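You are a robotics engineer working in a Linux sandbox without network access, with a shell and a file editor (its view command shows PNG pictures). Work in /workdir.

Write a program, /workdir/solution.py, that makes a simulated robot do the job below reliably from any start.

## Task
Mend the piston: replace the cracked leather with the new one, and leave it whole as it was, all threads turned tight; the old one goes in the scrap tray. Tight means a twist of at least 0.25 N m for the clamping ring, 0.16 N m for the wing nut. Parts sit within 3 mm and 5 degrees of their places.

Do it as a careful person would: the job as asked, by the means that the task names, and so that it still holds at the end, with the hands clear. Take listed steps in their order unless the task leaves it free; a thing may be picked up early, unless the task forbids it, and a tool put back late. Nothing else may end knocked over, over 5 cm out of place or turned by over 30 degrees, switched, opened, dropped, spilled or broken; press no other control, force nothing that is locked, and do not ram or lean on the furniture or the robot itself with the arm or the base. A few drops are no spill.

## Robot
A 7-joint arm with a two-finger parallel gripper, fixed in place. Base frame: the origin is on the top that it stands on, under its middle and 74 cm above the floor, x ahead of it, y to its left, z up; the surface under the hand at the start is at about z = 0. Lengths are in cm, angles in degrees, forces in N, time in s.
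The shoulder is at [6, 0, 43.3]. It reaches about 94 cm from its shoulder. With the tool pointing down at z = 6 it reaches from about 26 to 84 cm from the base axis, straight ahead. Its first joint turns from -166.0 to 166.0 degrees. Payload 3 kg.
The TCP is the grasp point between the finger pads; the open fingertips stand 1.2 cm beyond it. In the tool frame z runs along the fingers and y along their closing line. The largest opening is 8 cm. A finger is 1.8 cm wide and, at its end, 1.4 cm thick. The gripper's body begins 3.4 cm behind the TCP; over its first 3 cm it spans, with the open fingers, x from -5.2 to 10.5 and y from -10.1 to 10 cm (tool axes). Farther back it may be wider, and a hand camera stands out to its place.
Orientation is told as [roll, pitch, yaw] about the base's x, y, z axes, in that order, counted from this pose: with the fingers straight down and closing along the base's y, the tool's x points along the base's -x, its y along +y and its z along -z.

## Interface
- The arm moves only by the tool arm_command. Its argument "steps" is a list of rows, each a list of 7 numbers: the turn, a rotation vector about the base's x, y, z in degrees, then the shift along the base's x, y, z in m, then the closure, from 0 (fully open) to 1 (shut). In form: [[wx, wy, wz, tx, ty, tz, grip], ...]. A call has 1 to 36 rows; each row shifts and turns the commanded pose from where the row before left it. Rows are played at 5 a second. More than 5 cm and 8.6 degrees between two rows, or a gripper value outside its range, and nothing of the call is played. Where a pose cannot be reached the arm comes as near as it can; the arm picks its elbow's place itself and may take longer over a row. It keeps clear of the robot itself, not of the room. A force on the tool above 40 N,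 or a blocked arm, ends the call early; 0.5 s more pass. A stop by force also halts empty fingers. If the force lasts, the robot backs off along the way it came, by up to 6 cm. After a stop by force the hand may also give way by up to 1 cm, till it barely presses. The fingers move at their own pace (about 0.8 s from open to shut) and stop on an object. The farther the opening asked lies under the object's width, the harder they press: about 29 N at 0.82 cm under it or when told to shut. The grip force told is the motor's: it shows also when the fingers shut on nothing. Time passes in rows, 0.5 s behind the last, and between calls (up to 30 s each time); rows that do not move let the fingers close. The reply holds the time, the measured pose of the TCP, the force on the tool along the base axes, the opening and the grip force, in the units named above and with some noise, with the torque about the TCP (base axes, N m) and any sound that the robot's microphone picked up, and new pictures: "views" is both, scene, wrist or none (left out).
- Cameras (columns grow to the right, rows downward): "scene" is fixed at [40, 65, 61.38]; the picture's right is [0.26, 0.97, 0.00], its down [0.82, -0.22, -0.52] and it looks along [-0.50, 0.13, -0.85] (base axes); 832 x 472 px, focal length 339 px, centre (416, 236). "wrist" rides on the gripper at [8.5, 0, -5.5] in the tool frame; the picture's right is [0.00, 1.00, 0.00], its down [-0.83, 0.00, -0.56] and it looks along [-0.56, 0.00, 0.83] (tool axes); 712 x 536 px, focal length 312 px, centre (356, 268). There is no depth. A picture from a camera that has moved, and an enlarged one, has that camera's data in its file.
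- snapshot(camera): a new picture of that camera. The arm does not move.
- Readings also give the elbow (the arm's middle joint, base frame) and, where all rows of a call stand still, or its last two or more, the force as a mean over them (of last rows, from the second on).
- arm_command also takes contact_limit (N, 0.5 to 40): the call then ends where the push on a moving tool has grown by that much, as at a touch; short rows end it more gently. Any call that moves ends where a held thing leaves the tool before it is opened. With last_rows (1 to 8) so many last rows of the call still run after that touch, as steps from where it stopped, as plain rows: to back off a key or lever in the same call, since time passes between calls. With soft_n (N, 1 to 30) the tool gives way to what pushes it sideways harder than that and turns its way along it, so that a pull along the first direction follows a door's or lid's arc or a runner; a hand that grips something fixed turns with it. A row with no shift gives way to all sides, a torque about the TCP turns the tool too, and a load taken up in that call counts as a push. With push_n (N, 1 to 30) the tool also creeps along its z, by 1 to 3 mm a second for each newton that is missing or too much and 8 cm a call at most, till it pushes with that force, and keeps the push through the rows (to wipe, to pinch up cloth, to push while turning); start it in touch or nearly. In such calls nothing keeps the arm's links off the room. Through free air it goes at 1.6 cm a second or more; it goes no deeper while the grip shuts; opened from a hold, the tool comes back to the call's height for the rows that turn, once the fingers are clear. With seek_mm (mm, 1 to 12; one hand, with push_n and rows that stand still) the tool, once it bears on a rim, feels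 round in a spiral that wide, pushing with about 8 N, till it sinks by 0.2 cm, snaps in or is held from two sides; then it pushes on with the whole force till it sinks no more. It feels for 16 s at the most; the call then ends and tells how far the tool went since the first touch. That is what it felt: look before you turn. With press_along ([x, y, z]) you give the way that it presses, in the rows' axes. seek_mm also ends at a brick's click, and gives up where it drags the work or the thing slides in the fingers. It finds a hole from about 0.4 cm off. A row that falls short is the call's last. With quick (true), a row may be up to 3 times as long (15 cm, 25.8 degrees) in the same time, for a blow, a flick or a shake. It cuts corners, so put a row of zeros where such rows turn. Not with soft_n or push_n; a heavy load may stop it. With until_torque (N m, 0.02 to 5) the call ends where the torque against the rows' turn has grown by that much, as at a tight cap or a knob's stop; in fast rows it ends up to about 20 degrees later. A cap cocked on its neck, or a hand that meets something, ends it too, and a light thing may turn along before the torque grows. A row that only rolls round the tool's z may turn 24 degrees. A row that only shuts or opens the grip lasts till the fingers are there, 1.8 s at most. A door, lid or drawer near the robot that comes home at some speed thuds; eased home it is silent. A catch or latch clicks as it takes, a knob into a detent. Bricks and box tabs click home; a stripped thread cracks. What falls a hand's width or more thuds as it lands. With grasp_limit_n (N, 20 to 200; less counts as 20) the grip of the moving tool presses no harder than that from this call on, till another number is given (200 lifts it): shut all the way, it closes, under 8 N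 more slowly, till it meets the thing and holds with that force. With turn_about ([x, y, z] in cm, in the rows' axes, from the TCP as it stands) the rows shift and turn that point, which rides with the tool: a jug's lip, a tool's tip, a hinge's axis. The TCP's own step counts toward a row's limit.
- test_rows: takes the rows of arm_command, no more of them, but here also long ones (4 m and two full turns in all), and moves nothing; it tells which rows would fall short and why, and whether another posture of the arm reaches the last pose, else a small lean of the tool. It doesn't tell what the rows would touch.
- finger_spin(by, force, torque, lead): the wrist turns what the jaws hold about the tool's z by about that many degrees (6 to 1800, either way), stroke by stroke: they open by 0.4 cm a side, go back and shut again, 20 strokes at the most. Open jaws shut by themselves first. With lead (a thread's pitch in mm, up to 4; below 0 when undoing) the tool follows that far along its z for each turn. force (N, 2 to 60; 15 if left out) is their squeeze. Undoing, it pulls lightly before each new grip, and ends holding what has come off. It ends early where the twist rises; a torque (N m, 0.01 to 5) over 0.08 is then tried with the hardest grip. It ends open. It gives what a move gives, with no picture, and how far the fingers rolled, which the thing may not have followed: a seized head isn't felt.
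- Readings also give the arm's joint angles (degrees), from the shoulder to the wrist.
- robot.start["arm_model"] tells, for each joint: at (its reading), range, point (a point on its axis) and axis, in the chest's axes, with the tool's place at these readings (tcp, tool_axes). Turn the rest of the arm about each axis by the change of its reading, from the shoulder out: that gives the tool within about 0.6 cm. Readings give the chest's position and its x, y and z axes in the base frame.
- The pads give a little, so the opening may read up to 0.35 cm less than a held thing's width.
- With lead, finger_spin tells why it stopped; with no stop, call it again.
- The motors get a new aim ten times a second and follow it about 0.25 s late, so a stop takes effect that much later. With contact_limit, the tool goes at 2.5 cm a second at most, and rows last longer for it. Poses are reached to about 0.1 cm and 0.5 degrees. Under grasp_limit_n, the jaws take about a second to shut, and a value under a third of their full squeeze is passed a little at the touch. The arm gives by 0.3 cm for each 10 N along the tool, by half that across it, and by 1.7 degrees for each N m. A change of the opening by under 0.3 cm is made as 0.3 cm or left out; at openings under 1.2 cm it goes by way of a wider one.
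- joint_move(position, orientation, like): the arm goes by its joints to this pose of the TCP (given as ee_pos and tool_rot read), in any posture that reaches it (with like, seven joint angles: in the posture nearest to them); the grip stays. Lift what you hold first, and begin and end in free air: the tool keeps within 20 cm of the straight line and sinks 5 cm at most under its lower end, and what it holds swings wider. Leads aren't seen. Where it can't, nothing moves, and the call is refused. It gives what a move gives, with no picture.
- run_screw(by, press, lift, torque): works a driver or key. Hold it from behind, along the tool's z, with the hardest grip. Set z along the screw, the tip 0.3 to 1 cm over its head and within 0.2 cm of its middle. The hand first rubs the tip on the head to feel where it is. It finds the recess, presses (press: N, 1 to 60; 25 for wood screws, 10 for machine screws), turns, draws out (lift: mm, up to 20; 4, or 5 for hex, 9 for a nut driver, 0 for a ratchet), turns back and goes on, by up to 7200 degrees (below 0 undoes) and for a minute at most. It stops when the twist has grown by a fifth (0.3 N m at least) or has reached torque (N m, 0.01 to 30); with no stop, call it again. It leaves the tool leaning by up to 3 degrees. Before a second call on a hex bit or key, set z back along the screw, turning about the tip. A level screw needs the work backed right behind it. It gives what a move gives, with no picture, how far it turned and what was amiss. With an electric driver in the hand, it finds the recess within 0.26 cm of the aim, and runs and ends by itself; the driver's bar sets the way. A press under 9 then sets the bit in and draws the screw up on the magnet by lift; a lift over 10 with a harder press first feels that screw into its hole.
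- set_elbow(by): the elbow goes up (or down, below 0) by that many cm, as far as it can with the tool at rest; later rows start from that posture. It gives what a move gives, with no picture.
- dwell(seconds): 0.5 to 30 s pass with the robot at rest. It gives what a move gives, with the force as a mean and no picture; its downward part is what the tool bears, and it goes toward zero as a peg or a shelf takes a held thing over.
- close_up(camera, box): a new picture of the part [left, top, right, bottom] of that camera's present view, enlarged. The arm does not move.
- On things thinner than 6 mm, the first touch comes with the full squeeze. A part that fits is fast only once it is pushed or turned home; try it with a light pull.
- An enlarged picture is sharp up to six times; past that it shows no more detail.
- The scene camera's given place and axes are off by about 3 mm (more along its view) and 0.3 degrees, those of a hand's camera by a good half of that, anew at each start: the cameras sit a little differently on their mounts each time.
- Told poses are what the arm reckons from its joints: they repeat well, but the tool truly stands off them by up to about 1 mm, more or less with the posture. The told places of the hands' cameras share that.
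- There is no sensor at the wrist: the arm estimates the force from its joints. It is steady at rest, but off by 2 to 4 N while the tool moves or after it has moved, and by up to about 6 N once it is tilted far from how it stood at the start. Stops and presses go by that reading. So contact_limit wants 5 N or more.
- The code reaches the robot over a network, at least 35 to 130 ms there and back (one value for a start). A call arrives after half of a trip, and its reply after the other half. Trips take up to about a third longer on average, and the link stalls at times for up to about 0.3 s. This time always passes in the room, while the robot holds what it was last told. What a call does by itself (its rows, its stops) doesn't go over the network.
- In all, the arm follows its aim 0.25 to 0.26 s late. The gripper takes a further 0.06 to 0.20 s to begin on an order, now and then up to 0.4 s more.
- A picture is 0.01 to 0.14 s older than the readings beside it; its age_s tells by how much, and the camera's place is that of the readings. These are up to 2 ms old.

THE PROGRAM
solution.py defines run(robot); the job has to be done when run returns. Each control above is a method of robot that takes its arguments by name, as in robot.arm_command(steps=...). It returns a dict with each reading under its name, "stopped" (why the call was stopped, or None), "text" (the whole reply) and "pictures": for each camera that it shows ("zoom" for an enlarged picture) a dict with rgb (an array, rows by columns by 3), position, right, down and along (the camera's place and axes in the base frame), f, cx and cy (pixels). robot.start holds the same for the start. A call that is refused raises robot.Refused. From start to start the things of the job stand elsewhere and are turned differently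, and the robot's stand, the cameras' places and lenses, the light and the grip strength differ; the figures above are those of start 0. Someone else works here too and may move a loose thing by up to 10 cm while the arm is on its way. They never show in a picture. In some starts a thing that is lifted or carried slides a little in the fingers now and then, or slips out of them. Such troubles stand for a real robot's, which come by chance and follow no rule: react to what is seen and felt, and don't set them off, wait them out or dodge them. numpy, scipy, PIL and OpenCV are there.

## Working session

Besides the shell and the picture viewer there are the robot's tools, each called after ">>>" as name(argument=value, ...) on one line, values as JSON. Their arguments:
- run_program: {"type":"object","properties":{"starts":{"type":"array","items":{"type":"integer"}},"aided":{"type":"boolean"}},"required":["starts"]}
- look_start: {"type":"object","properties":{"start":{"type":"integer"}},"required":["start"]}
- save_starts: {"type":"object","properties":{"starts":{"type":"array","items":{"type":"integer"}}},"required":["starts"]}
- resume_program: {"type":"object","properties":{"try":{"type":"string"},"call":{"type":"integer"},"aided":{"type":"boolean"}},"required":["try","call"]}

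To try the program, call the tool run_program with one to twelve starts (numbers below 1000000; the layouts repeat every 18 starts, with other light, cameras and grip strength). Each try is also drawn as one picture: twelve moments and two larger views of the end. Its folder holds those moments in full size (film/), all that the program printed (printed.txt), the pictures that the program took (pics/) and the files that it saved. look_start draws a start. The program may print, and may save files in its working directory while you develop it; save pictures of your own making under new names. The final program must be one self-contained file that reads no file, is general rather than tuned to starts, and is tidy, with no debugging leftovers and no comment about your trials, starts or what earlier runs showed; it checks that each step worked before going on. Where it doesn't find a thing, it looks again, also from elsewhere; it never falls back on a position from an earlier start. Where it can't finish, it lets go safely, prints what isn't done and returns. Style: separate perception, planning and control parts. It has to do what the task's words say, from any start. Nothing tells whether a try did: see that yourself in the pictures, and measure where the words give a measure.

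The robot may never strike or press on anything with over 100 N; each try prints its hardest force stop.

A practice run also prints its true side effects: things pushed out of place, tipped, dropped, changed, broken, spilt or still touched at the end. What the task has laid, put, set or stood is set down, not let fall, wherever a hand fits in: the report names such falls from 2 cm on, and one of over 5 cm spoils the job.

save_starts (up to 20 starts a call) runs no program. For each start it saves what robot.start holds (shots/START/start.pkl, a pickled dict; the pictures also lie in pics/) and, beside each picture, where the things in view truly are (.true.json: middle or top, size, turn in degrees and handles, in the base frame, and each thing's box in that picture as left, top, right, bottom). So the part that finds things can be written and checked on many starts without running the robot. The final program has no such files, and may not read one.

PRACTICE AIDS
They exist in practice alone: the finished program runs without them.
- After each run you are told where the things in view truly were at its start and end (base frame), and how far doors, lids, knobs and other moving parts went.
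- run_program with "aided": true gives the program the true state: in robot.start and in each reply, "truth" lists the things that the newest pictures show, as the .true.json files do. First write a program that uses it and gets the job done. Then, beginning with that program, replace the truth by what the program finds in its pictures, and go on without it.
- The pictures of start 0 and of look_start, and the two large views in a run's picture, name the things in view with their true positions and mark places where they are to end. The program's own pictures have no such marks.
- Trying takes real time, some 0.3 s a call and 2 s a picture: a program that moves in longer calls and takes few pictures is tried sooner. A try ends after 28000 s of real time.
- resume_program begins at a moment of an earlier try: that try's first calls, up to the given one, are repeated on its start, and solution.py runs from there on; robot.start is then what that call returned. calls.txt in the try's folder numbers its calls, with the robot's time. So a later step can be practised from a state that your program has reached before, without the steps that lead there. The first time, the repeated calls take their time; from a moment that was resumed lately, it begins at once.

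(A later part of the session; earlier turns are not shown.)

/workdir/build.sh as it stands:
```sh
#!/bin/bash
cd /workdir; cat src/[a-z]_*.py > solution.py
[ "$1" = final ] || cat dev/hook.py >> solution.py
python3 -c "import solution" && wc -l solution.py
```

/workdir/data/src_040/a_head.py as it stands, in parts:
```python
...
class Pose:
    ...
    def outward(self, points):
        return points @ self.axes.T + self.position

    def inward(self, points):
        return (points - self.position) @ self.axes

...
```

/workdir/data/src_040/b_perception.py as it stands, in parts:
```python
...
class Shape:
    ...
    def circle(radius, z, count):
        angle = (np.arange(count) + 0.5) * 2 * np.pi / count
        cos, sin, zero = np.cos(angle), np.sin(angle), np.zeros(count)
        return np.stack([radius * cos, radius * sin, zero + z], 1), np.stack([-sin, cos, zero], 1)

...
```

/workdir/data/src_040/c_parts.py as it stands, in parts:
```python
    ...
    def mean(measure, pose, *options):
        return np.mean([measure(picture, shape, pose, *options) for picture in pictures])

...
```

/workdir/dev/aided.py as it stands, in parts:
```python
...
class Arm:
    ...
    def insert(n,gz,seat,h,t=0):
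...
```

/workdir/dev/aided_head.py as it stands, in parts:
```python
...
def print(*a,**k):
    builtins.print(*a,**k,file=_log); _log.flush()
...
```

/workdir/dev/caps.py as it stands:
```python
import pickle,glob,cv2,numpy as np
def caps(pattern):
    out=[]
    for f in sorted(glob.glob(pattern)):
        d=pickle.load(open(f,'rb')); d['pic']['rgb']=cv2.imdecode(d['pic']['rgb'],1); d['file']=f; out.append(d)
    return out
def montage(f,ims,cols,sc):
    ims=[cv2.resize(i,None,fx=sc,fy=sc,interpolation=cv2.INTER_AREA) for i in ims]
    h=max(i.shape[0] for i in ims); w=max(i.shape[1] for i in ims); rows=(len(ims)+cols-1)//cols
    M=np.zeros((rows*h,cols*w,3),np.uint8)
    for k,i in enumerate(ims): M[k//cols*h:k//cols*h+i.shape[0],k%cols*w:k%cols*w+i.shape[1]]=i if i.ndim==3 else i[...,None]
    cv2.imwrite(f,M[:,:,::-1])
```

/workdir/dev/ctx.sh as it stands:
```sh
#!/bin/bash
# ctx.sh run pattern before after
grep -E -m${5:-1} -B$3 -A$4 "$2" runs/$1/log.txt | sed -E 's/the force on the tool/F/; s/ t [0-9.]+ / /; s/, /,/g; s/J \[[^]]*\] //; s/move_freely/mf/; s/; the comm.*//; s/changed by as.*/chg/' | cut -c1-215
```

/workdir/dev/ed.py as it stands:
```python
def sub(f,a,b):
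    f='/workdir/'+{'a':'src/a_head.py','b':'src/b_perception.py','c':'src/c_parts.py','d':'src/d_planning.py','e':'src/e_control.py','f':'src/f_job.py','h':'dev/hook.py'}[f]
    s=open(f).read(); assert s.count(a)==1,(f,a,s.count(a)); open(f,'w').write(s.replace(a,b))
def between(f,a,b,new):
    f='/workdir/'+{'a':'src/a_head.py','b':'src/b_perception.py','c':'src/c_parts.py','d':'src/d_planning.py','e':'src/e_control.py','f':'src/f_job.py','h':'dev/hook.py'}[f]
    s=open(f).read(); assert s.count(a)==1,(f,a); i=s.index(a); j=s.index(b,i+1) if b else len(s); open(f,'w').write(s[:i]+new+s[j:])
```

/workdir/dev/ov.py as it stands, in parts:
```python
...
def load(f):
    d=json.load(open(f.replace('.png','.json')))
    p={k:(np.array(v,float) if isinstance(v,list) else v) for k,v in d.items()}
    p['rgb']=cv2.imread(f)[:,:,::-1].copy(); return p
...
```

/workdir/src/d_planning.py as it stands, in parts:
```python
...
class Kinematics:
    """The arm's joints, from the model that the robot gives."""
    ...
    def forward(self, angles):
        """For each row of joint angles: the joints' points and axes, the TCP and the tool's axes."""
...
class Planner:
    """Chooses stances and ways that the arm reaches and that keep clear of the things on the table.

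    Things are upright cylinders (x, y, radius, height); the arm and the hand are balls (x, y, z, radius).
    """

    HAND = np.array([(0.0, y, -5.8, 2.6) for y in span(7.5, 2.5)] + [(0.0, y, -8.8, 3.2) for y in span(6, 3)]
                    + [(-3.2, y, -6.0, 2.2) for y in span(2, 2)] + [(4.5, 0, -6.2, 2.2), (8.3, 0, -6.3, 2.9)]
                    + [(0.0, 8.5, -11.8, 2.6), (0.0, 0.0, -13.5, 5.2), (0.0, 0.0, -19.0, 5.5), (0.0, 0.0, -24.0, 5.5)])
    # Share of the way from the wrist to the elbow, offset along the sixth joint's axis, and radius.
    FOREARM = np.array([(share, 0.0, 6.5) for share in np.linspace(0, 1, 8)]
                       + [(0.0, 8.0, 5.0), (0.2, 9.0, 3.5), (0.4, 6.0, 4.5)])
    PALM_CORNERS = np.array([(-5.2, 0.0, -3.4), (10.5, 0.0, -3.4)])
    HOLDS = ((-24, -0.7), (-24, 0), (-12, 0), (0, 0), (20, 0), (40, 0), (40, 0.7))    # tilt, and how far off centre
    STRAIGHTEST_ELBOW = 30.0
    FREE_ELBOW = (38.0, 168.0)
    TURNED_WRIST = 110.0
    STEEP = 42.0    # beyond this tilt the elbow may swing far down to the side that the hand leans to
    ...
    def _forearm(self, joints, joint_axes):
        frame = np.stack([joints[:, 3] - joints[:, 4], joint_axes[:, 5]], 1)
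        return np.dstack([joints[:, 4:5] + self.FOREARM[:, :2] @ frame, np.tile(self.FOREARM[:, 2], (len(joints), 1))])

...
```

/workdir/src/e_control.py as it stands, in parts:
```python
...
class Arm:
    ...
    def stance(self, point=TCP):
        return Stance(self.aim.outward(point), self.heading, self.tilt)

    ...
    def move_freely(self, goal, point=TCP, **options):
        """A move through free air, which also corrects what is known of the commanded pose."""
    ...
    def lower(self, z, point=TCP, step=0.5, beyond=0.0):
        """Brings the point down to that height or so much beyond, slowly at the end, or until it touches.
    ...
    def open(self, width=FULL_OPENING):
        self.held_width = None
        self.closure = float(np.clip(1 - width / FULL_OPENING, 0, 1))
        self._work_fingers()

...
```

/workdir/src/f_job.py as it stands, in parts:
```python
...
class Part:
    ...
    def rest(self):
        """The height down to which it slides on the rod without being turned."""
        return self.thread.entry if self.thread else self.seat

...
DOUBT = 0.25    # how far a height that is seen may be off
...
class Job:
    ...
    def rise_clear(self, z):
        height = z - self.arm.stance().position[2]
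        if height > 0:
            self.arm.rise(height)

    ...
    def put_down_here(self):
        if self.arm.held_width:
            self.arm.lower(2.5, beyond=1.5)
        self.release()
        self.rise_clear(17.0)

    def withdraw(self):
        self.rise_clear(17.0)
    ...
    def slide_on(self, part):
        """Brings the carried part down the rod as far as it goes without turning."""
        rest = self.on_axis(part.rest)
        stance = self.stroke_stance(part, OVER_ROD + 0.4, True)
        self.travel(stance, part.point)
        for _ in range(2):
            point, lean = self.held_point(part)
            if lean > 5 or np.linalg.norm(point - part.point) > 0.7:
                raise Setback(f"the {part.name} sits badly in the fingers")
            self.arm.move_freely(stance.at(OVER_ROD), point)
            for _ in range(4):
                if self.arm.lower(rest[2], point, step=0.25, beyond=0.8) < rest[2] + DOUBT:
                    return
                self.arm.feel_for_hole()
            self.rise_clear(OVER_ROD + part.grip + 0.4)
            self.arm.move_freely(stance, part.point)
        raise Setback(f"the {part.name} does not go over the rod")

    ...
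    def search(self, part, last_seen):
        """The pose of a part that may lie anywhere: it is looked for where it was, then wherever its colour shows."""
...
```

```bash
cd /workdir && dev/ctx.sh 042_start86 "held the hand back" 26 0 | head -20; sed -n '/^419/,+22p' runs/042_start86/log.txt | grep SEE; grep -h "SEE locate_held" runs/03[6-9]*/log.txt runs/04*/log.txt | python3 -c "
import sys,re,collections,numpy as np
d=collections.defaultdict(list)
for l in sys.stdin:
    m=re.search(r'locate_held (.*?) q (\S+) at (\[.*?\]) yaw \S+ lean (\S+) err (\[.*?\])',l)
    if m and float(m[2])>0.5: d[(m[1],eval(m[3])[2]>10)].append(eval(m[5]))
for k,v in sorted(d.items()):
    v=np.array(v); print(k,len(v),'z mean',v[:,2].mean().round(2),'sd',v[:,2].std().round(2),'min',v[:,2].min(),'max',v[:,2].max(),'xy max',np.hypot(v[:,0],v[:,1]).max().round(2))
"
```

```text
385 mf<travel<_travel [57.2,-13.86,6.25] [0.1,40.1,-34.0] F [-0.4,0.4,0.6] Mz -0.09 w 6.62   
  SEE locate clamping ring q 0.87 at [57.01,-13.78,0.0] yaw 0 lean 0.0 err [-0.09,0.12,0.0] true tilt 0 yaw 11.0 pic 386 0.0s
387 mf<pick_up<fit [57.08,-13.85,5.33] [0.1,40.0,-34.1] F [-0.4,0.4,2.5] Mz 0.04 w 6.62   
388 lower<reach_down<pick_up [57.06,-13.83,2.78] [0.1,40.0,-34.1] F [-0.4,0.7,2.6] Mz 0.22 w 6.62   
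389 lower<reach_down<pick_up [57.08,-13.83,2.27] [0.1,40.0,-34.1] F [-0.3,1.2,3.2] Mz 0.19 w 6.62   
390 grip<close_on<pick_up [57.08,-13.85,2.28] [0.2,40.0,-34.0] F [0.1,1.3,3.6] Mz 0.21 w 4.77 held [-0.6,-0.03,0.65] z1.4 y11.0 t0  
391 rise<pick_up<fit [57.05,-13.81,5.78] [0.1,40.0,-34.0] F [0.3,0.2,-0.6] Mz -0.06 w 4.77 held [-0.59,0.04,0.65] z4.9 y11.0 t0  
392 mf<travel<_travel [57.04,-13.88,20.31] [0.1,40.0,-34.1] F [0.1,0.3,-0.3] Mz -0.07 w 4.77 held [-0.57,-0.04,0.71] z19.4 y11.0 t0  
  !!MOVED clamping ring [ 57.  -13.9  19.4] -> [57.  13.2 19.4] tilt 0
393 mf<travel<_travel [57.06,13.23,20.28] [-0.2,40.2,35.5] F [-2.1,-2.3,-2.2] Mz 0.05 w 4.77 held [-0.52,0.01,0.71] z19.4 y81.0 t0  
394 mf<travel<_travel [56.97,13.18,16.89] [0.0,39.8,35.4] F [0.5,-2.5,-1.7] Mz -0.01 w 4.77 held [-0.55,-0.08,0.7] z16.0 y80.0 t0  
  SEE locate_held clamping ring q 0.83 at [56.76,13.01,14.81] yaw 36 lean 4.9 err [-0.18,0.01,0.2] true tilt 0 yaw 80.0 pic 395 0.2s
396 mf<slide_on<fit [57.22,13.27,16.29] [0.1,39.9,35.8] F [0.0,-2.3,-1.6] Mz -0.06 w 4.77 held [-0.53,-0.05,0.72] z15.4 y81.0 t0  
397 lower<slide_on<fit [57.16,13.2,13.9] [0.1,39.9,36.0] F [-1.7,-1.8,-2.1] Mz -0.09 w 4.77 held [-0.6,-0.02,0.67] z13.0 y81.0 t0  in row 13: F chg
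398 lower<slide_on<fit [57.18,13.22,13.91] [0.1,40.0,36.0] F [-1.5,-1.0,-1.7] Mz 0.01 w 4.77 held [-0.59,-0.03,0.69] z13.0 y81.0 t0  in row 4: F chg
399 feel_for_hole<slide_on<fit [56.97,13.0,9.52] [0.3,40.0,36.0] F [-1.8,-1.4,0.5] Mz 0.18 w 4.77 held [-0.61,-0.02,0.69] z8.6 y81.0 t0  in row 3: it sank and bears again,or is held from two sides; 
400 lower<slide_on<fit [56.97,13.0,9.52] [0.2,40.0,36.0] F [-0.6,-1.5,-1.9] Mz 0.15 w 4.77 held [-0.61,-0.02,0.69] z8.6 y81.0 t0  in row 5: F chg
401 lower<slide_on<fit [56.97,13.0,9.52] [0.2,40.0,36.0] F [-0.8,-1.3,-2.2] Mz 0.16 w 4.77 held [-0.61,-0.02,0.69] z8.6 y81.0 t0  in row 4: F chg
402 feel_for_hole<slide_on<fit [56.97,13.0,9.52] [0.2,40.0,36.0] F [0.1,-0.9,-3.0] Mz 0.14 w 4.77 held [-0.61,-0.02,0.69] z8.6 y81.0 t0  in row 3: it sank and bears again,or is held from two sides; 
403 lower<slide_on<fit [56.97,13.0,9.52] [0.2,40.0,36.0] F [-0.5,-1.2,-2.3] Mz 0.14 w 4.77 held [-0.61,-0.02,0.69] z8.6 y81.0 t0  in row 4: F chg
  SEE locate_astray clamping ring q 0.81 at [56.93, -13.83, -0.05] yaw 0 lean 0.0 err [-0.07, 0.17, -0.05] true tilt 0 yaw 10.0 pic 427 4.4s
  SEE locate clamping ring q 0.87 at [56.88, -13.82, 0.0] yaw 0 lean 0.0 err [-0.12, 0.18, 0.0] true tilt 0 yaw 10.0 pic 431 0.0s
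  SEE locate_held clamping ring q 0.85 at [57.03, 13.24, 14.59] yaw 36 lean 1.0 err [0.01, 0.13, -0.01] true tilt 0 yaw 80.0 pic 440 0.3s
('clamping ring', False) 42 z mean -0.03 sd 0.07 min -0.19 max 0.08 xy max 0.18
('clamping ring', True) 47 z mean 0.0 sd 0.09 min -0.16 max 0.24 xy max 0.21
('new leather', True) 44 z mean 0.02 sd 0.05 min -0.07 max 0.12 xy max 0.18
('valve rubber', False) 42 z mean -0.02 sd 0.05 min -0.11 max 0.07 xy max 0.17
('valve rubber', True) 43 z mean -0.01 sd 0.05 min -0.11 max 0.1 xy max 0.19
('valve weight', False) 41 z mean 0.01 sd 0.05 min -0.1 max 0.12 xy max 0.18
('valve weight', True) 44 z mean 0.01 sd 0.05 min -0.09 max 0.15 xy max 0.17
('wing nut', False) 33 z mean -0.02 sd 0.06 min -0.11 max 0.12 xy max 0.17
('wing nut', True) 40 z mean 0.02 sd 0.06 min -0.08 max 0.15 xy max 0.21
```

View /workdir/runs/042_start90/film.png

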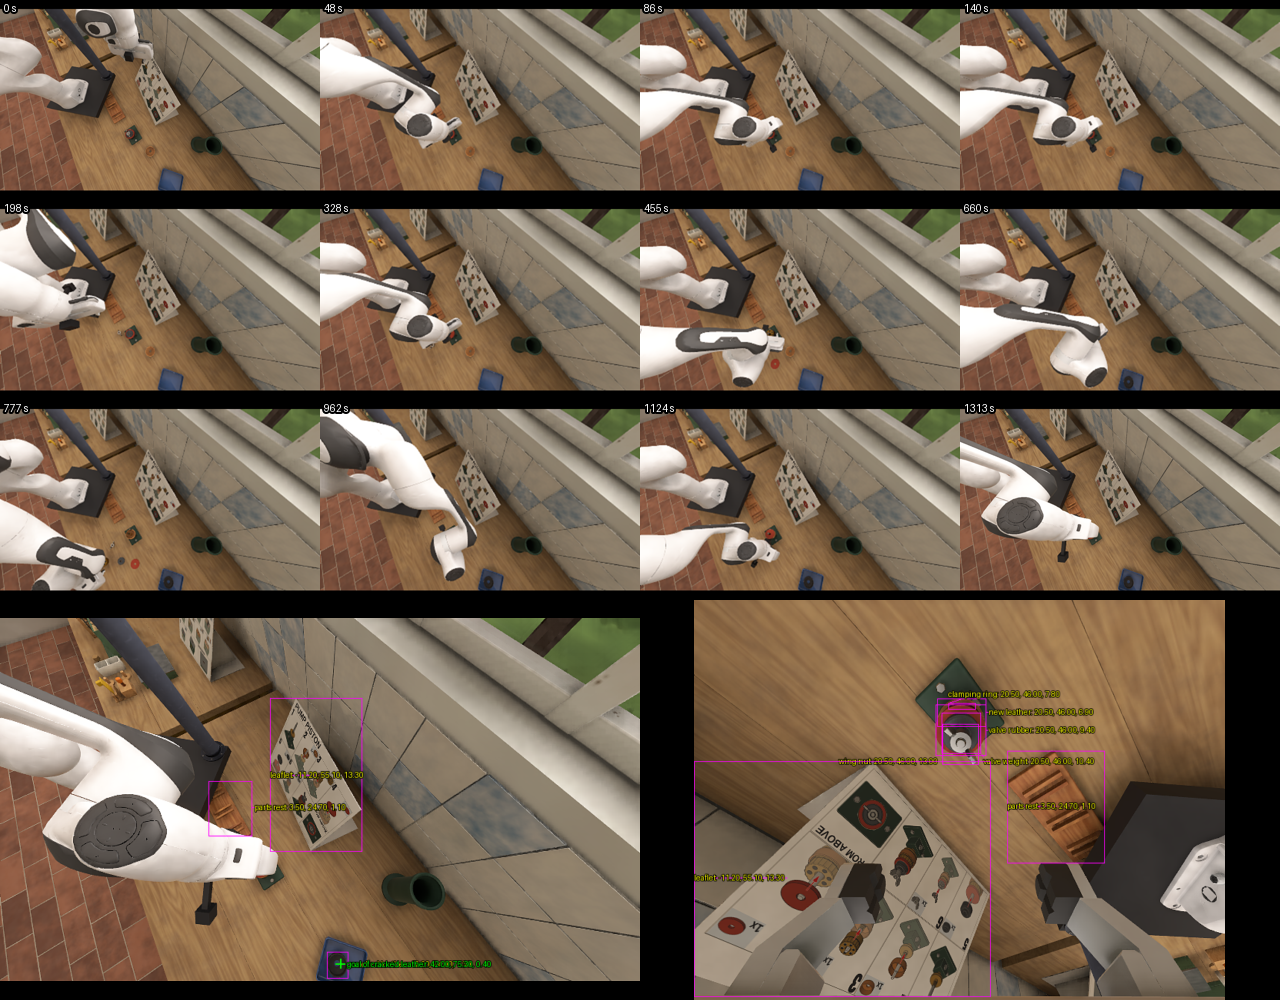

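```bash
cd /workdir && cat > dev/hit.py <<'EOF'
import sys,re,time; sys.path.insert(0,'/workdir/dev')
from lib import *
start=pickle.load(open('shots/0/start.pkl','rb')); K=Kinematics(start); P=Planner(K)
J=np.array([[72,42,7,134,-91,90,-4.]])
pts,axes,tcp,tool=K.forward(J)
print('tcp',tcp); print('joints',pts[0].round(1)); print('axes',axes[0].round(2))
T=Pose(tcp[0],tool[0]); print('joints in tool frame',T.inward(pts[0]).round(1)); print('rod top in tool',T.inward(np.array([20.5,46,13.4])), 'weight top',T.inward(np.array([20.5,46,11.2])))
print('forearm',P._forearm(pts,axes)[0].round(1))
print('parts rest',T.inward(np.array([3.5,24.7,1.1])),'leaflet',T.inward(np.array([-11.2,55.1,13.3])))
import json
for t in json.load(open(glob.glob('shots/0/pics/*scene*.true.json')[0])) if 1 else []:
    print(t)
EOF
python3 dev/hit.py 2>&1 | cut -c1-220
```

```text
tcp [[32.545 34.241 13.342]]
joints [[ 6.   0.  43.3]
 [ 6.   0.  43.3]
 [12.5 20.1 66.8]
 [13.5 26.2 61.3]
 [12.9 37.7 23.7]
 [12.9 37.7 23.7]
 [22.8 36.3 14.1]]
axes [[ 0.    0.    1.  ]
 [-0.95  0.31  0.  ]
 [ 0.21  0.64  0.74]
 [-0.97  0.22  0.08]
 [-0.06  0.09 -0.99]
 [-0.21 -0.97 -0.07]
 [ 0.98 -0.2  -0.08]]
joints in tool frame [[ 28.5  38.8 -21.3]
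 [ 28.5  38.8 -21.3]
 [ 52.   17.6 -20.9]
 [ 46.5  11.5 -20.8]
 [  8.8   0.6 -20.7]
 [  8.8   0.6 -20.7]
 [  0.   -0.  -10. ]]
rod top in tool [ -1.127  -9.047 -14.151] weight top [ -3.32   -9.035 -13.975]
forearm [[12.9 37.7 23.7  6.5]
 [13.  36.  29.1  6.5]
 [13.1 34.4 34.5  6.5]
 [13.1 32.8 39.8  6.5]
 [13.2 31.1 45.2  6.5]
 [13.3 29.5 50.6  6.5]
 [13.4 27.8 55.9  6.5]
 [13.5 26.2 61.3  6.5]
 [11.2 29.9 23.2  5. ]
 [11.1 26.6 30.6  3.5]
 [11.9 27.2 38.3  4.5]]
parts rest [-14.247  15.343 -25.419] leaflet [ -3.876 -11.47  -46.927]
time_s
things
```

```bash
cd /workdir && cat > dev/overlay.py <<'EOF'
import sys,re,time; sys.path.insert(0,'/workdir/dev')
from lib import *
ims=[]
for n in (0,9,4,13):
    s=pickle.load(open(f'shots/{n}/start.pkl','rb')); K=Kinematics(s); P=Planner(K)
    sc=s['pictures']['scene']; im=cv2.resize(sc['rgb'],None,fx=2,fy=2,interpolation=cv2.INTER_CUBIC)
    pts,axes,tcp,tool=K.forward(np.array([s['joint angles']],float)); T=Pose(tcp[0],tool[0])
    def pr(p):
        d=p-np.array(sc['position']); z=d@sc['along']
        return np.array([d@sc['right']/z*sc['f']+sc['cx'],d@sc['down']/z*sc['f']+sc['cy']])*2, 2*sc['f']/z
    for b in P.HAND:
        c,k=pr(T.outward(b[:3])); cv2.circle(im,tuple(c.astype(int).tolist()),int(b[3]*k),(255,0,0) if b[1]==8.5 else (0,255,0),1)
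    c,k=pr(T.outward(np.array([-1.1,-9,-14.1]))); cv2.circle(im,tuple(c.astype(int).tolist()),5,(0,0,255),-1)
    c,k=pr(T.outward(np.array([0,0,-12.]))); print(n,c,s['ee_pos'],s['tool_rot'])
    x,y=int(np.clip(c[0]-300,0,im.shape[1]-600)),int(np.clip(c[1]-250,0,im.shape[0]-500))
    ims.append(im[y:y+500,x:x+600])
cv2.imwrite('pics/overlay.png',np.vstack([np.hstack(ims[:2]),np.hstack(ims[2:])])[:,:,::-1])
EOF
python3 dev/overlay.py; ls runs/042_start90/film; sed -n 140,148p runs/042_start90/calls.txt | cut -c1-200
```

```text
0 [170.509 287.713] [20.25, 49.88, 34.95] [-0.1, 0.0, 0.1]
9 [198.298 183.575] [51.96, -5.51, 35.82] [0.0, 0.1, -0.1]
4 [937.97  181.438] [48.65, -2.64, 36.0] [0.0, 0.1, -0.1]
13 [308.825 376.535] [46.65, 13.23, 39.55] [0.0, 0.1, 0.0]
00_0s.png
01_48s.png
02_86s.png
03_140s.png
04_198s.png
05_328s.png
06_455s.png
07_660s.png
08_777s.png
09_962s.png
10_1124s.png
11_1313s.png
140 242.9 s arm_command
141 244.7 s arm_command
142 248.4 s arm_command
143 251.6 s arm_command
144 252.8 s arm_command
145 253.5 s arm_command
146 254.7 s arm_command
147 255.7 s arm_command
148 258.2 s arm_command
```

View /workdir/pics/overlay.png

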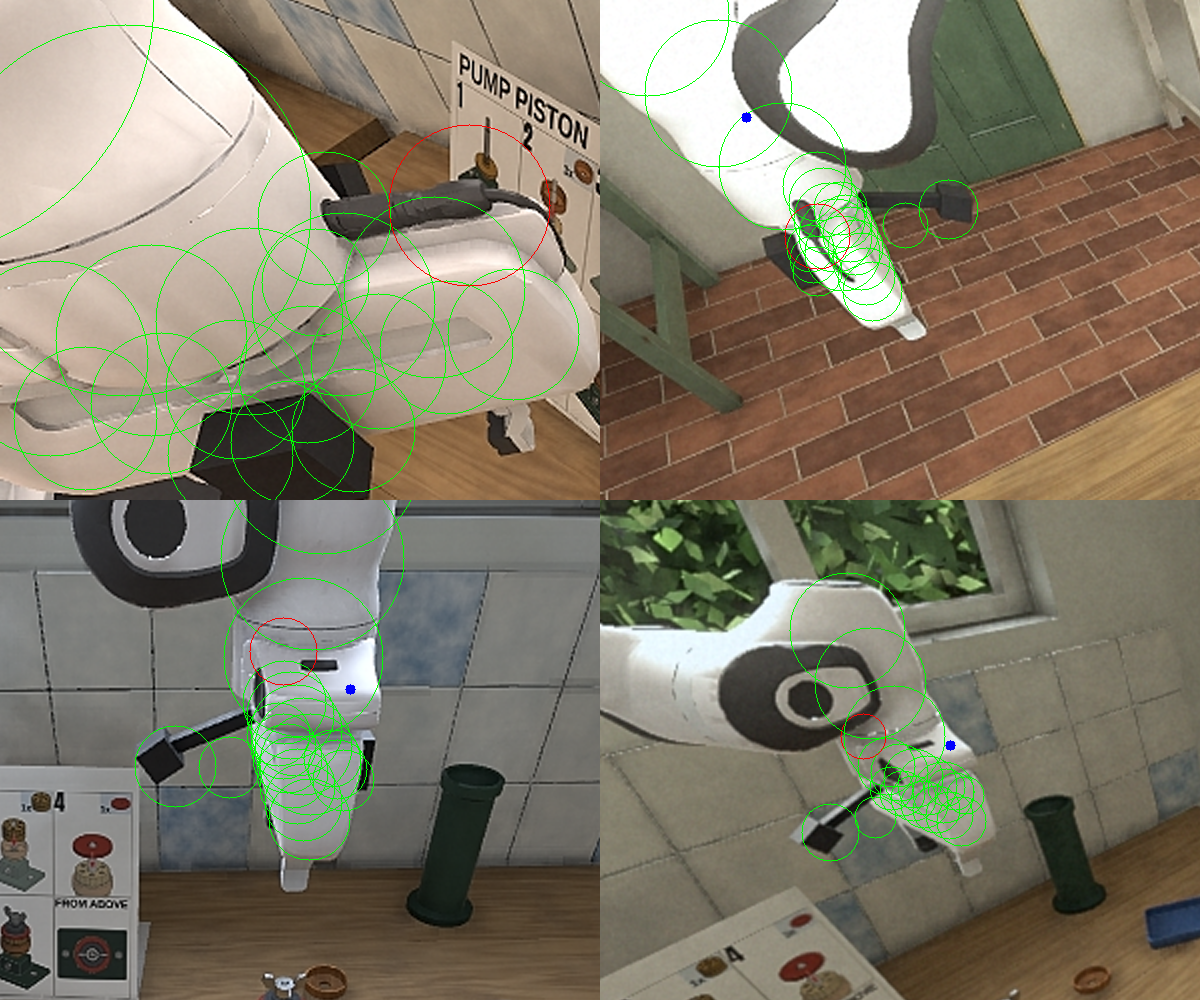

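```bash
cd /workdir && python3 - <<'EOF'
import sys
sys.path.insert(0,'/workdir/dev')
from ed import *
sub('d','''                    + [(0.0, 8.5, -11.8, 2.6), (0.0, 0.0, -13.5, 5.2), (0.0, 0.0, -19.0, 5.5), (0.0, 0.0, -24.0, 5.5)])
''','''                    + [(0.0, 8.5, -11.8, 2.6), (0.0, -6.5, -13.2, 3.4)]
                    + [(0.0, 0.0, -13.5, 5.2), (0.0, 0.0, -19.0, 5.5), (0.0, 0.0, -24.0, 5.5)])
''')
sub('f','''beyond=0.8) < rest[2] + DOUBT:''','''beyond=0.8) < rest[2] + 1.5 * DOUBT:''')
sub('f','''        if self.arm.held_width:
            self.arm.lower(2.5, beyond=1.5)
''','''        if self.arm.held_width:
            if self.arm.tilt > self.planner.STEEP:
                self.rise_clear(17.0)
                self.arm.move_freely(replace(self.arm.stance(), tilt=0.0))
            self.arm.lower(2.5, beyond=1.5)
''')
EOF
./build.sh; awk 'length>120' src/*.py
```

```text
1829 solution.py
```

>>> run_program(starts=[92,93,94,95,96,97,98,99,18,19,22,25], aided=true)

```text
start 92: the program ran to its end; ended at 941 s after 529 calls; force stops 0; side effects: none; picture: runs/043_start92/film.png
truly, at the start (base frame, cm): new leather middle [59.8, 31.0, 0.9], turned 36.0 degrees; valve rubber middle [42.0, 23.0, 9.4], turned 0.0 degrees; valve weight middle [42.0, 23.0, 10.4], turned 0.0 degrees; clamping ring middle [42.0, 23.0, 7.8], turned 0.0 degrees; wing nut middle [42.0, 23.0, 13.0], turned 0.0 degrees; cracked leather middle [42.0, 23.0, 6.9], turned 0.0 degrees; pist scrap top [69.3, 10.7, 0.4], turned 98.0 degrees; leaflet middle [18.9, 48.3, 13.3], turned 10.0 degrees; scrap tray middle [69.3, 10.7, 1.3], turned 98.0 degrees; pump barrel middle [72.0, 56.0, 11.0], turned 0.0 degrees
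truly, at the end (base frame, cm): new leather middle [42.0, 23.0, 6.9], turned 6.0 degrees; valve rubber middle [42.1, 23.0, 9.4], turned -3.0 degrees; valve weight middle [42.0, 22.9, 10.4], turned 0.0 degrees; clamping ring middle [42.0, 23.0, 7.8], turned -3.0 degrees; wing nut middle [42.0, 23.0, 13.0], turned 0.0 degrees; cracked leather middle [69.1, 10.6, 1.3], turned -47.0 degrees; pist scrap top [69.3, 10.7, 0.4], turned 98.0 degrees; parts rest middle [15.0, 20.0, 1.1], turned 0.0 degrees; leaflet middle [18.9, 48.3, 13.3], turned 10.0 degrees; scrap tray middle [69.3, 10.7, 1.3], turned 98.0 degrees
The piston has its new leather, and the cracked one is in the scrap tray.

start 93: the program ran to its end; ended at 992 s after 553 calls; force stops 0; side effects: none; picture: runs/043_start93/film.png
truly, at the start (base frame, cm): new leather middle [55.6, 25.4, 0.9], turned -133.0 degrees; valve rubber middle [47.0, 23.0, 9.4], turned 0.0 degrees; valve weight middle [47.0, 23.0, 10.4], turned 0.0 degrees; clamping ring middle [47.0, 23.0, 7.8], turned 0.0 degrees; wing nut middle [47.0, 23.0, 13.0], turned 0.0 degrees; cracked leather middle [47.0, 23.0, 6.9], turned 0.0 degrees; pist scrap top [85.3, 24.5, 0.4], turned -14.0 degrees
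truly, at the end (base frame, cm): new leather middle [47.1, 23.0, 6.9], turned -135.0 degrees; valve rubber middle [47.0, 22.9, 9.4], turned 0.0 degrees; valve weight middle [47.1, 23.0, 10.4], turned -37.0 degrees; clamping ring middle [47.0, 23.0, 7.8], turned 84.0 degrees; wing nut middle [47.0, 23.0, 13.0], turned 0.0 degrees; cracked leather middle [84.1, 24.7, 1.3], turned -168.0 degrees; pist scrap top [85.3, 24.5, 0.4], turned -14.0 degrees; leaflet middle [27.6, 48.3, 13.3], turned -4.0 degrees; parts rest middle [20.0, 20.0, 1.1], turned 0.0 degrees
The piston has its new leather, and the cracked one is in the scrap tray.

start 94: the program ran to its end; ended at 1024 s after 574 calls; force stops 1, the hardest at 40 N; side effects: none; picture: runs/043_start94/film.png
truly, at the start (base frame, cm): new leather middle [60.6, 22.4, 0.9], turned 67.0 degrees; valve rubber middle [52.0, 8.0, 9.4], turned 0.0 degrees; valve weight middle [52.0, 8.0, 10.4], turned 0.0 degrees; clamping ring middle [52.0, 8.0, 7.8], turned 0.0 degrees; wing nut middle [52.0, 8.0, 13.0], turned 0.0 degrees; cracked leather middle [52.0, 8.0, 6.9], turned 0.0 degrees; pist scrap top [78.5, 9.1, 0.4], turned 95.0 degrees; parts rest middle [25.0, 5.0, 1.1], turned 0.0 degrees
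truly, at the end (base frame, cm): new leather middle [52.1, 8.0, 6.9], turned 82.0 degrees; valve rubber middle [51.9, 8.0, 9.4], turned 0.0 degrees; valve weight middle [52.0, 8.0, 10.4], turned -70.0 degrees; clamping ring middle [52.0, 8.0, 7.8], turned 89.0 degrees; wing nut middle [52.0, 8.0, 13.0], turned 0.0 degrees; cracked leather middle [78.7, 9.1, 1.3], turned 127.0 degrees; pist scrap top [78.5, 9.1, 0.4], turned 95.0 degrees; scrap tray middle [78.5, 9.1, 1.3], turned 95.0 degrees; parts rest middle [25.0, 5.0, 1.1], turned 0.0 degrees
setback 110 the part slipped from the fingers
setback 416 the fingers did not get hold of the valve rubber
The piston has its new leather, and the cracked one is in the scrap tray.

start 95: the program ran to its end; ended at 998 s after 547 calls; force stops 0; side effects: none; picture: runs/043_start95/film.png
truly, at the start (base frame, cm): new leather middle [66.3, 19.7, 0.9], turned -71.0 degrees; valve rubber middle [52.0, 23.0, 9.4], turned 0.0 degrees; valve weight middle [52.0, 23.0, 10.4], turned 0.0 degrees; clamping ring middle [52.0, 23.0, 7.8], turned 0.0 degrees; wing nut middle [52.0, 23.0, 13.0], turned 0.0 degrees; cracked leather middle [52.0, 23.0, 6.9], turned 0.0 degrees; pist scrap top [86.0, 20.6, 0.4], turned 1.0 degrees
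truly, at the end (base frame, cm): new leather middle [52.1, 23.0, 6.9], turned -38.0 degrees; valve rubber middle [51.9, 23.0, 9.4], turned 1.0 degrees; valve weight middle [52.0, 23.0, 10.4], turned 0.0 degrees; clamping ring middle [52.0, 23.0, 7.8], turned 81.0 degrees; wing nut middle [52.0, 23.0, 13.0], turned 0.0 degrees; cracked leather middle [85.0, 20.6, 1.3], turned 143.0 degrees; pist scrap top [86.1, 20.6, 0.4], turned 1.0 degrees; leaflet middle [37.5, 45.7, 13.3], turned -8.0 degrees; parts rest middle [25.0, 20.0, 1.1], turned 0.0 degrees
The piston has its new leather, and the cracked one is in the scrap tray.

start 96: the program ran to its end; ended at 992 s after 540 calls; force stops 0; side effects: none; picture: runs/043_start96/film.png
truly, at the start (base frame, cm): new leather middle [57.4, 8.9, 0.9], turned 98.0 degrees; valve rubber middle [37.0, 23.0, 9.4], turned 0.0 degrees; valve weight middle [37.0, 23.0, 10.4], turned 0.0 degrees; clamping ring middle [37.0, 23.0, 7.8], turned 0.0 degrees; wing nut middle [37.0, 23.0, 13.0], turned 0.0 degrees; cracked leather middle [37.0, 23.0, 6.9], turned 0.0 degrees; pist scrap top [60.8, 24.2, 0.4], turned -33.0 degrees
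truly, at the end (base frame, cm): new leather middle [37.1, 23.0, 6.9], turned -170.0 degrees; valve rubber middle [37.0, 23.0, 9.4], turned 0.0 degrees; valve weight middle [37.0, 22.9, 10.4], turned 0.0 degrees; clamping ring middle [37.0, 23.0, 7.8], turned 140.0 degrees; wing nut middle [37.0, 23.0, 13.0], turned -1.0 degrees; cracked leather middle [60.9, 24.5, 1.3], turned -5.0 degrees; pist scrap top [60.8, 24.2, 0.4], turned -33.0 degrees; scrap tray middle [60.8, 24.2, 1.3], turned -33.0 degrees; parts rest middle [10.0, 20.0, 1.1], turned 0.0 degrees
The piston has its new leather, and the cracked one is in the scrap tray.

start 97: the program ran to its end; ended at 970 s after 547 calls; force stops 0; side effects: none; picture: runs/043_start97/film.png
truly, at the start (base frame, cm): new leather middle [61.9, 1.2, 0.9], turned -107.0 degrees; valve rubber middle [52.0, 13.0, 9.4], turned 0.0 degrees; valve weight middle [52.0, 13.0, 10.4], turned 0.0 degrees; clamping ring middle [52.0, 13.0, 7.8], turned 0.0 degrees; wing nut middle [52.0, 13.0, 13.0], turned 0.0 degrees; cracked leather middle [52.0, 13.0, 6.9], turned 0.0 degrees; pist scrap top [81.5, 22.2, 0.4], turned -18.0 degrees
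truly, at the end (base frame, cm): new leather middle [52.0, 13.0, 6.9], turned -30.0 degrees; valve rubber middle [52.1, 13.0, 9.4], turned -2.0 degrees; valve weight middle [52.1, 13.0, 10.4], turned -1.0 degrees; clamping ring middle [52.0, 13.0, 7.8], turned 70.0 degrees; wing nut middle [52.0, 13.0, 13.0], turned -1.0 degrees; cracked leather middle [81.4, 22.2, 1.3], turned -85.0 degrees; pist scrap top [81.5, 22.2, 0.4], turned -18.0 degrees; leaflet middle [32.9, 34.0, 13.3], turned -5.0 degrees; parts rest middle [25.0, 10.0, 1.1], turned 0.0 degrees; scrap tray middle [81.5, 22.2, 1.3], turned -18.0 degrees
The piston has its new leather, and the cracked one is in the scrap tray.

start 98: the program ran to its end; ended at 1016 s after 537 calls; force stops 0; side effects: none; picture: runs/043_start98/film.png
truly, at the start (base frame, cm): new leather middle [62.9, 10.2, 0.9], turned 63.0 degrees; valve rubber middle [52.0, 8.0, 9.4], turned 0.0 degrees; valve weight middle [52.0, 8.0, 10.4], turned 0.0 degrees; clamping ring middle [52.0, 8.0, 7.8], turned 0.0 degrees; wing nut middle [52.0, 8.0, 13.0], turned 0.0 degrees; cracked leather middle [52.0, 8.0, 6.9], turned 0.0 degrees; pist scrap top [84.8, 13.7, 0.4], turned -48.0 degrees
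truly, at the end (base frame, cm): new leather middle [52.1, 8.0, 6.9], turned 18.0 degrees; valve rubber middle [52.0, 8.0, 9.4], turned 0.0 degrees; valve weight middle [52.0, 8.0, 10.4], turned 0.0 degrees; clamping ring middle [52.0, 8.0, 7.8], turned 71.0 degrees; wing nut middle [52.0, 8.0, 13.0], turned 0.0 degrees; cracked leather middle [85.1, 13.7, 1.3], turned -177.0 degrees; pist scrap top [84.8, 13.7, 0.4], turned -48.0 degrees; parts rest middle [25.0, 5.0, 1.1], turned 0.0 degrees; leaflet middle [19.1, 28.7, 13.3], turned -6.0 degrees; scrap tray middle [84.8, 13.7, 1.3], turned -48.0 degrees
The piston has its new leather, and the cracked one is in the scrap tray.

start 99: the program ran to its end; ended at 1014 s after 559 calls; force stops 0; side effects: none; picture: runs/043_start99/film.png
truly, at the start (base frame, cm): new leather middle [44.7, 41.0, 0.9], turned -83.0 degrees; valve rubber middle [37.0, 23.0, 9.4], turned 0.0 degrees; valve weight middle [37.0, 23.0, 10.4], turned 0.0 degrees; clamping ring middle [37.0, 23.0, 7.8], turned 0.0 degrees; wing nut middle [37.0, 23.0, 13.0], turned 0.0 degrees; cracked leather middle [37.0, 23.0, 6.9], turned 0.0 degrees; pist scrap top [53.7, 22.0, 0.4], turned -156.0 degrees; leaflet middle [4.0, 42.0, 13.3], turned 10.0 degrees
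truly, at the end (base frame, cm): new leather middle [37.0, 23.0, 6.9], turned -136.0 degrees; valve rubber middle [37.1, 23.0, 9.4], turned 14.0 degrees; valve weight middle [37.1, 23.0, 10.4], turned 0.0 degrees; clamping ring middle [37.0, 23.0, 7.8], turned 47.0 degrees; wing nut middle [37.0, 23.0, 13.0], turned 180.0 degrees; cracked leather middle [53.7, 22.0, 1.3], turned -25.0 degrees; pist scrap top [53.7, 22.0, 0.4], turned -156.0 degrees; scrap tray middle [53.7, 22.0, 1.3], turned -156.0 degrees; parts rest middle [10.0, 20.0, 1.1], turned 0.0 degrees; leaflet middle [4.0, 42.0, 13.3], turned 10.0 degrees
The piston has its new leather, and the cracked one is in the scrap tray.

start 18: the program ran to its end; ended at 951 s after 541 calls; force stops 0; side effects: none; picture: runs/043_start18/film.png
truly, at the start (base frame, cm): new leather middle [28.3, 59.8, 0.9], turned -61.0 degrees; valve rubber middle [20.5, 46.0, 9.4], turned 45.0 degrees; valve weight middle [20.5, 46.0, 10.4], turned 45.0 degrees; clamping ring middle [20.5, 46.0, 7.8], turned 45.0 degrees; wing nut middle [20.5, 46.0, 13.0], turned 45.0 degrees; cracked leather middle [20.5, 46.0, 6.9], turned 45.0 degrees; pist scrap top [41.9, 75.2, 0.4], turned 83.0 degrees; leaflet middle [-11.2, 55.1, 13.3], turned 36.0 degrees; parts rest middle [3.5, 24.7, 1.1], turned 45.0 degrees
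truly, at the end (base frame, cm): new leather middle [20.5, 46.0, 6.9], turned -116.0 degrees; valve rubber middle [20.5, 46.0, 9.4], turned 46.0 degrees; valve weight middle [20.5, 46.0, 10.4], turned 53.0 degrees; clamping ring middle [20.5, 46.0, 7.8], turned 127.0 degrees; wing nut middle [20.5, 46.0, 13.0], turned 45.0 degrees; cracked leather middle [42.3, 74.1, 1.3], turned -144.0 degrees; pist scrap top [41.9, 75.2, 0.4], turned 83.0 degrees; leaflet middle [-11.2, 55.1, 13.3], turned 36.0 degrees; parts rest middle [3.5, 24.7, 1.1], turned 45.0 degrees
The piston has its new leather, and the cracked one is in the scrap tray.

start 19: the program ran to its end; ended at 969 s after 541 calls; force stops 0; side effects: none; picture: runs/043_start19/film.png
truly, at the start (base frame, cm): new leather middle [70.6, 5.1, 0.9], turned -84.0 degrees; valve rubber middle [57.0, 13.0, 9.4], turned 0.0 degrees; valve weight middle [57.0, 13.0, 10.4], turned 0.0 degrees; clamping ring middle [57.0, 13.0, 7.8], turned 0.0 degrees; wing nut middle [57.0, 13.0, 13.0], turned 0.0 degrees; cracked leather middle [57.0, 13.0, 6.9], turned 0.0 degrees; pist scrap top [82.3, 13.6, 0.4], turned 104.0 degrees; leaflet middle [23.5, 42.8, 13.3], turned 0.0 degrees; parts rest middle [30.0, 10.0, 1.1], turned 0.0 degrees
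truly, at the end (base frame, cm): new leather middle [57.0, 13.0, 6.9], turned 25.0 degrees; valve rubber middle [57.0, 13.0, 9.4], turned 0.0 degrees; valve weight middle [57.1, 13.0, 10.4], turned 10.0 degrees; clamping ring middle [57.0, 13.0, 7.8], turned 69.0 degrees; wing nut middle [57.0, 13.0, 13.0], turned 0.0 degrees; cracked leather middle [82.2, 13.6, 1.3], turned 121.0 degrees; pist scrap top [82.3, 13.6, 0.4], turned 104.0 degrees; scrap tray middle [82.3, 13.6, 1.3], turned 104.0 degrees; parts rest middle [30.0, 10.0, 1.1], turned 0.0 degrees
The piston has its new leather, and the cracked one is in the scrap tray.

start 22: the program ran to its end; ended at 963 s after 546 calls; force stops 0; side effects: none; picture: runs/043_start22/film.png
truly, at the start (base frame, cm): new leather middle [60.6, 22.4, 0.9], turned 67.0 degrees; valve rubber middle [52.0, 8.0, 9.4], turned 0.0 degrees; valve weight middle [52.0, 8.0, 10.4], turned 0.0 degrees; clamping ring middle [52.0, 8.0, 7.8], turned 0.0 degrees; wing nut middle [52.0, 8.0, 13.0], turned 0.0 degrees; cracked leather middle [52.0, 8.0, 6.9], turned 0.0 degrees; pist scrap top [78.5, 9.1, 0.4], turned 95.0 degrees
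truly, at the end (base frame, cm): new leather middle [52.1, 8.0, 6.9], turned 60.0 degrees; valve rubber middle [52.0, 7.9, 9.4], turned -1.0 degrees; valve weight middle [51.9, 8.0, 10.4], turned -1.0 degrees; clamping ring middle [52.0, 8.0, 7.8], turned -1.0 degrees; wing nut middle [52.0, 8.0, 13.0], turned 0.0 degrees; cracked leather middle [78.7, 9.0, 1.3], turned 128.0 degrees; pist scrap top [78.6, 9.0, 0.4], turned 95.0 degrees; scrap tray middle [78.6, 9.0, 1.3], turned 95.0 degrees; parts rest middle [25.0, 5.0, 1.1], turned 0.0 degrees
The piston has its new leather, and the cracked one is in the scrap tray.

start 25: the program ran to its end; ended at 985 s after 546 calls; force stops 0; side effects: none; picture: runs/043_start25/film.png
truly, at the start (base frame, cm): new leather middle [61.9, 1.2, 0.9], turned -107.0 degrees; valve rubber middle [52.0, 13.0, 9.4], turned 0.0 degrees; valve weight middle [52.0, 13.0, 10.4], turned 0.0 degrees; clamping ring middle [52.0, 13.0, 7.8], turned 0.0 degrees; wing nut middle [52.0, 13.0, 13.0], turned 0.0 degrees; cracked leather middle [52.0, 13.0, 6.9], turned 0.0 degrees; pist scrap top [81.5, 22.2, 0.4], turned -18.0 degrees
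truly, at the end (base frame, cm): new leather middle [52.0, 13.0, 6.9], turned -60.0 degrees; valve rubber middle [52.0, 12.9, 9.4], turned -1.0 degrees; valve weight middle [52.0, 13.0, 10.4], turned 0.0 degrees; clamping ring middle [52.0, 13.0, 7.8], turned 71.0 degrees; wing nut middle [52.0, 13.0, 13.0], turned -1.0 degrees; cracked leather middle [81.4, 22.4, 1.3], turned -85.0 degrees; pist scrap top [81.5, 22.2, 0.4], turned -18.0 degrees; leaflet middle [32.9, 34.0, 13.3], turned -5.0 degrees; parts rest middle [25.0, 10.0, 1.1], turned 0.0 degrees; scrap tray middle [81.5, 22.2, 1.3], turned -18.0 degrees
The piston has its new leather, and the cracked one is in the scrap tray.
```

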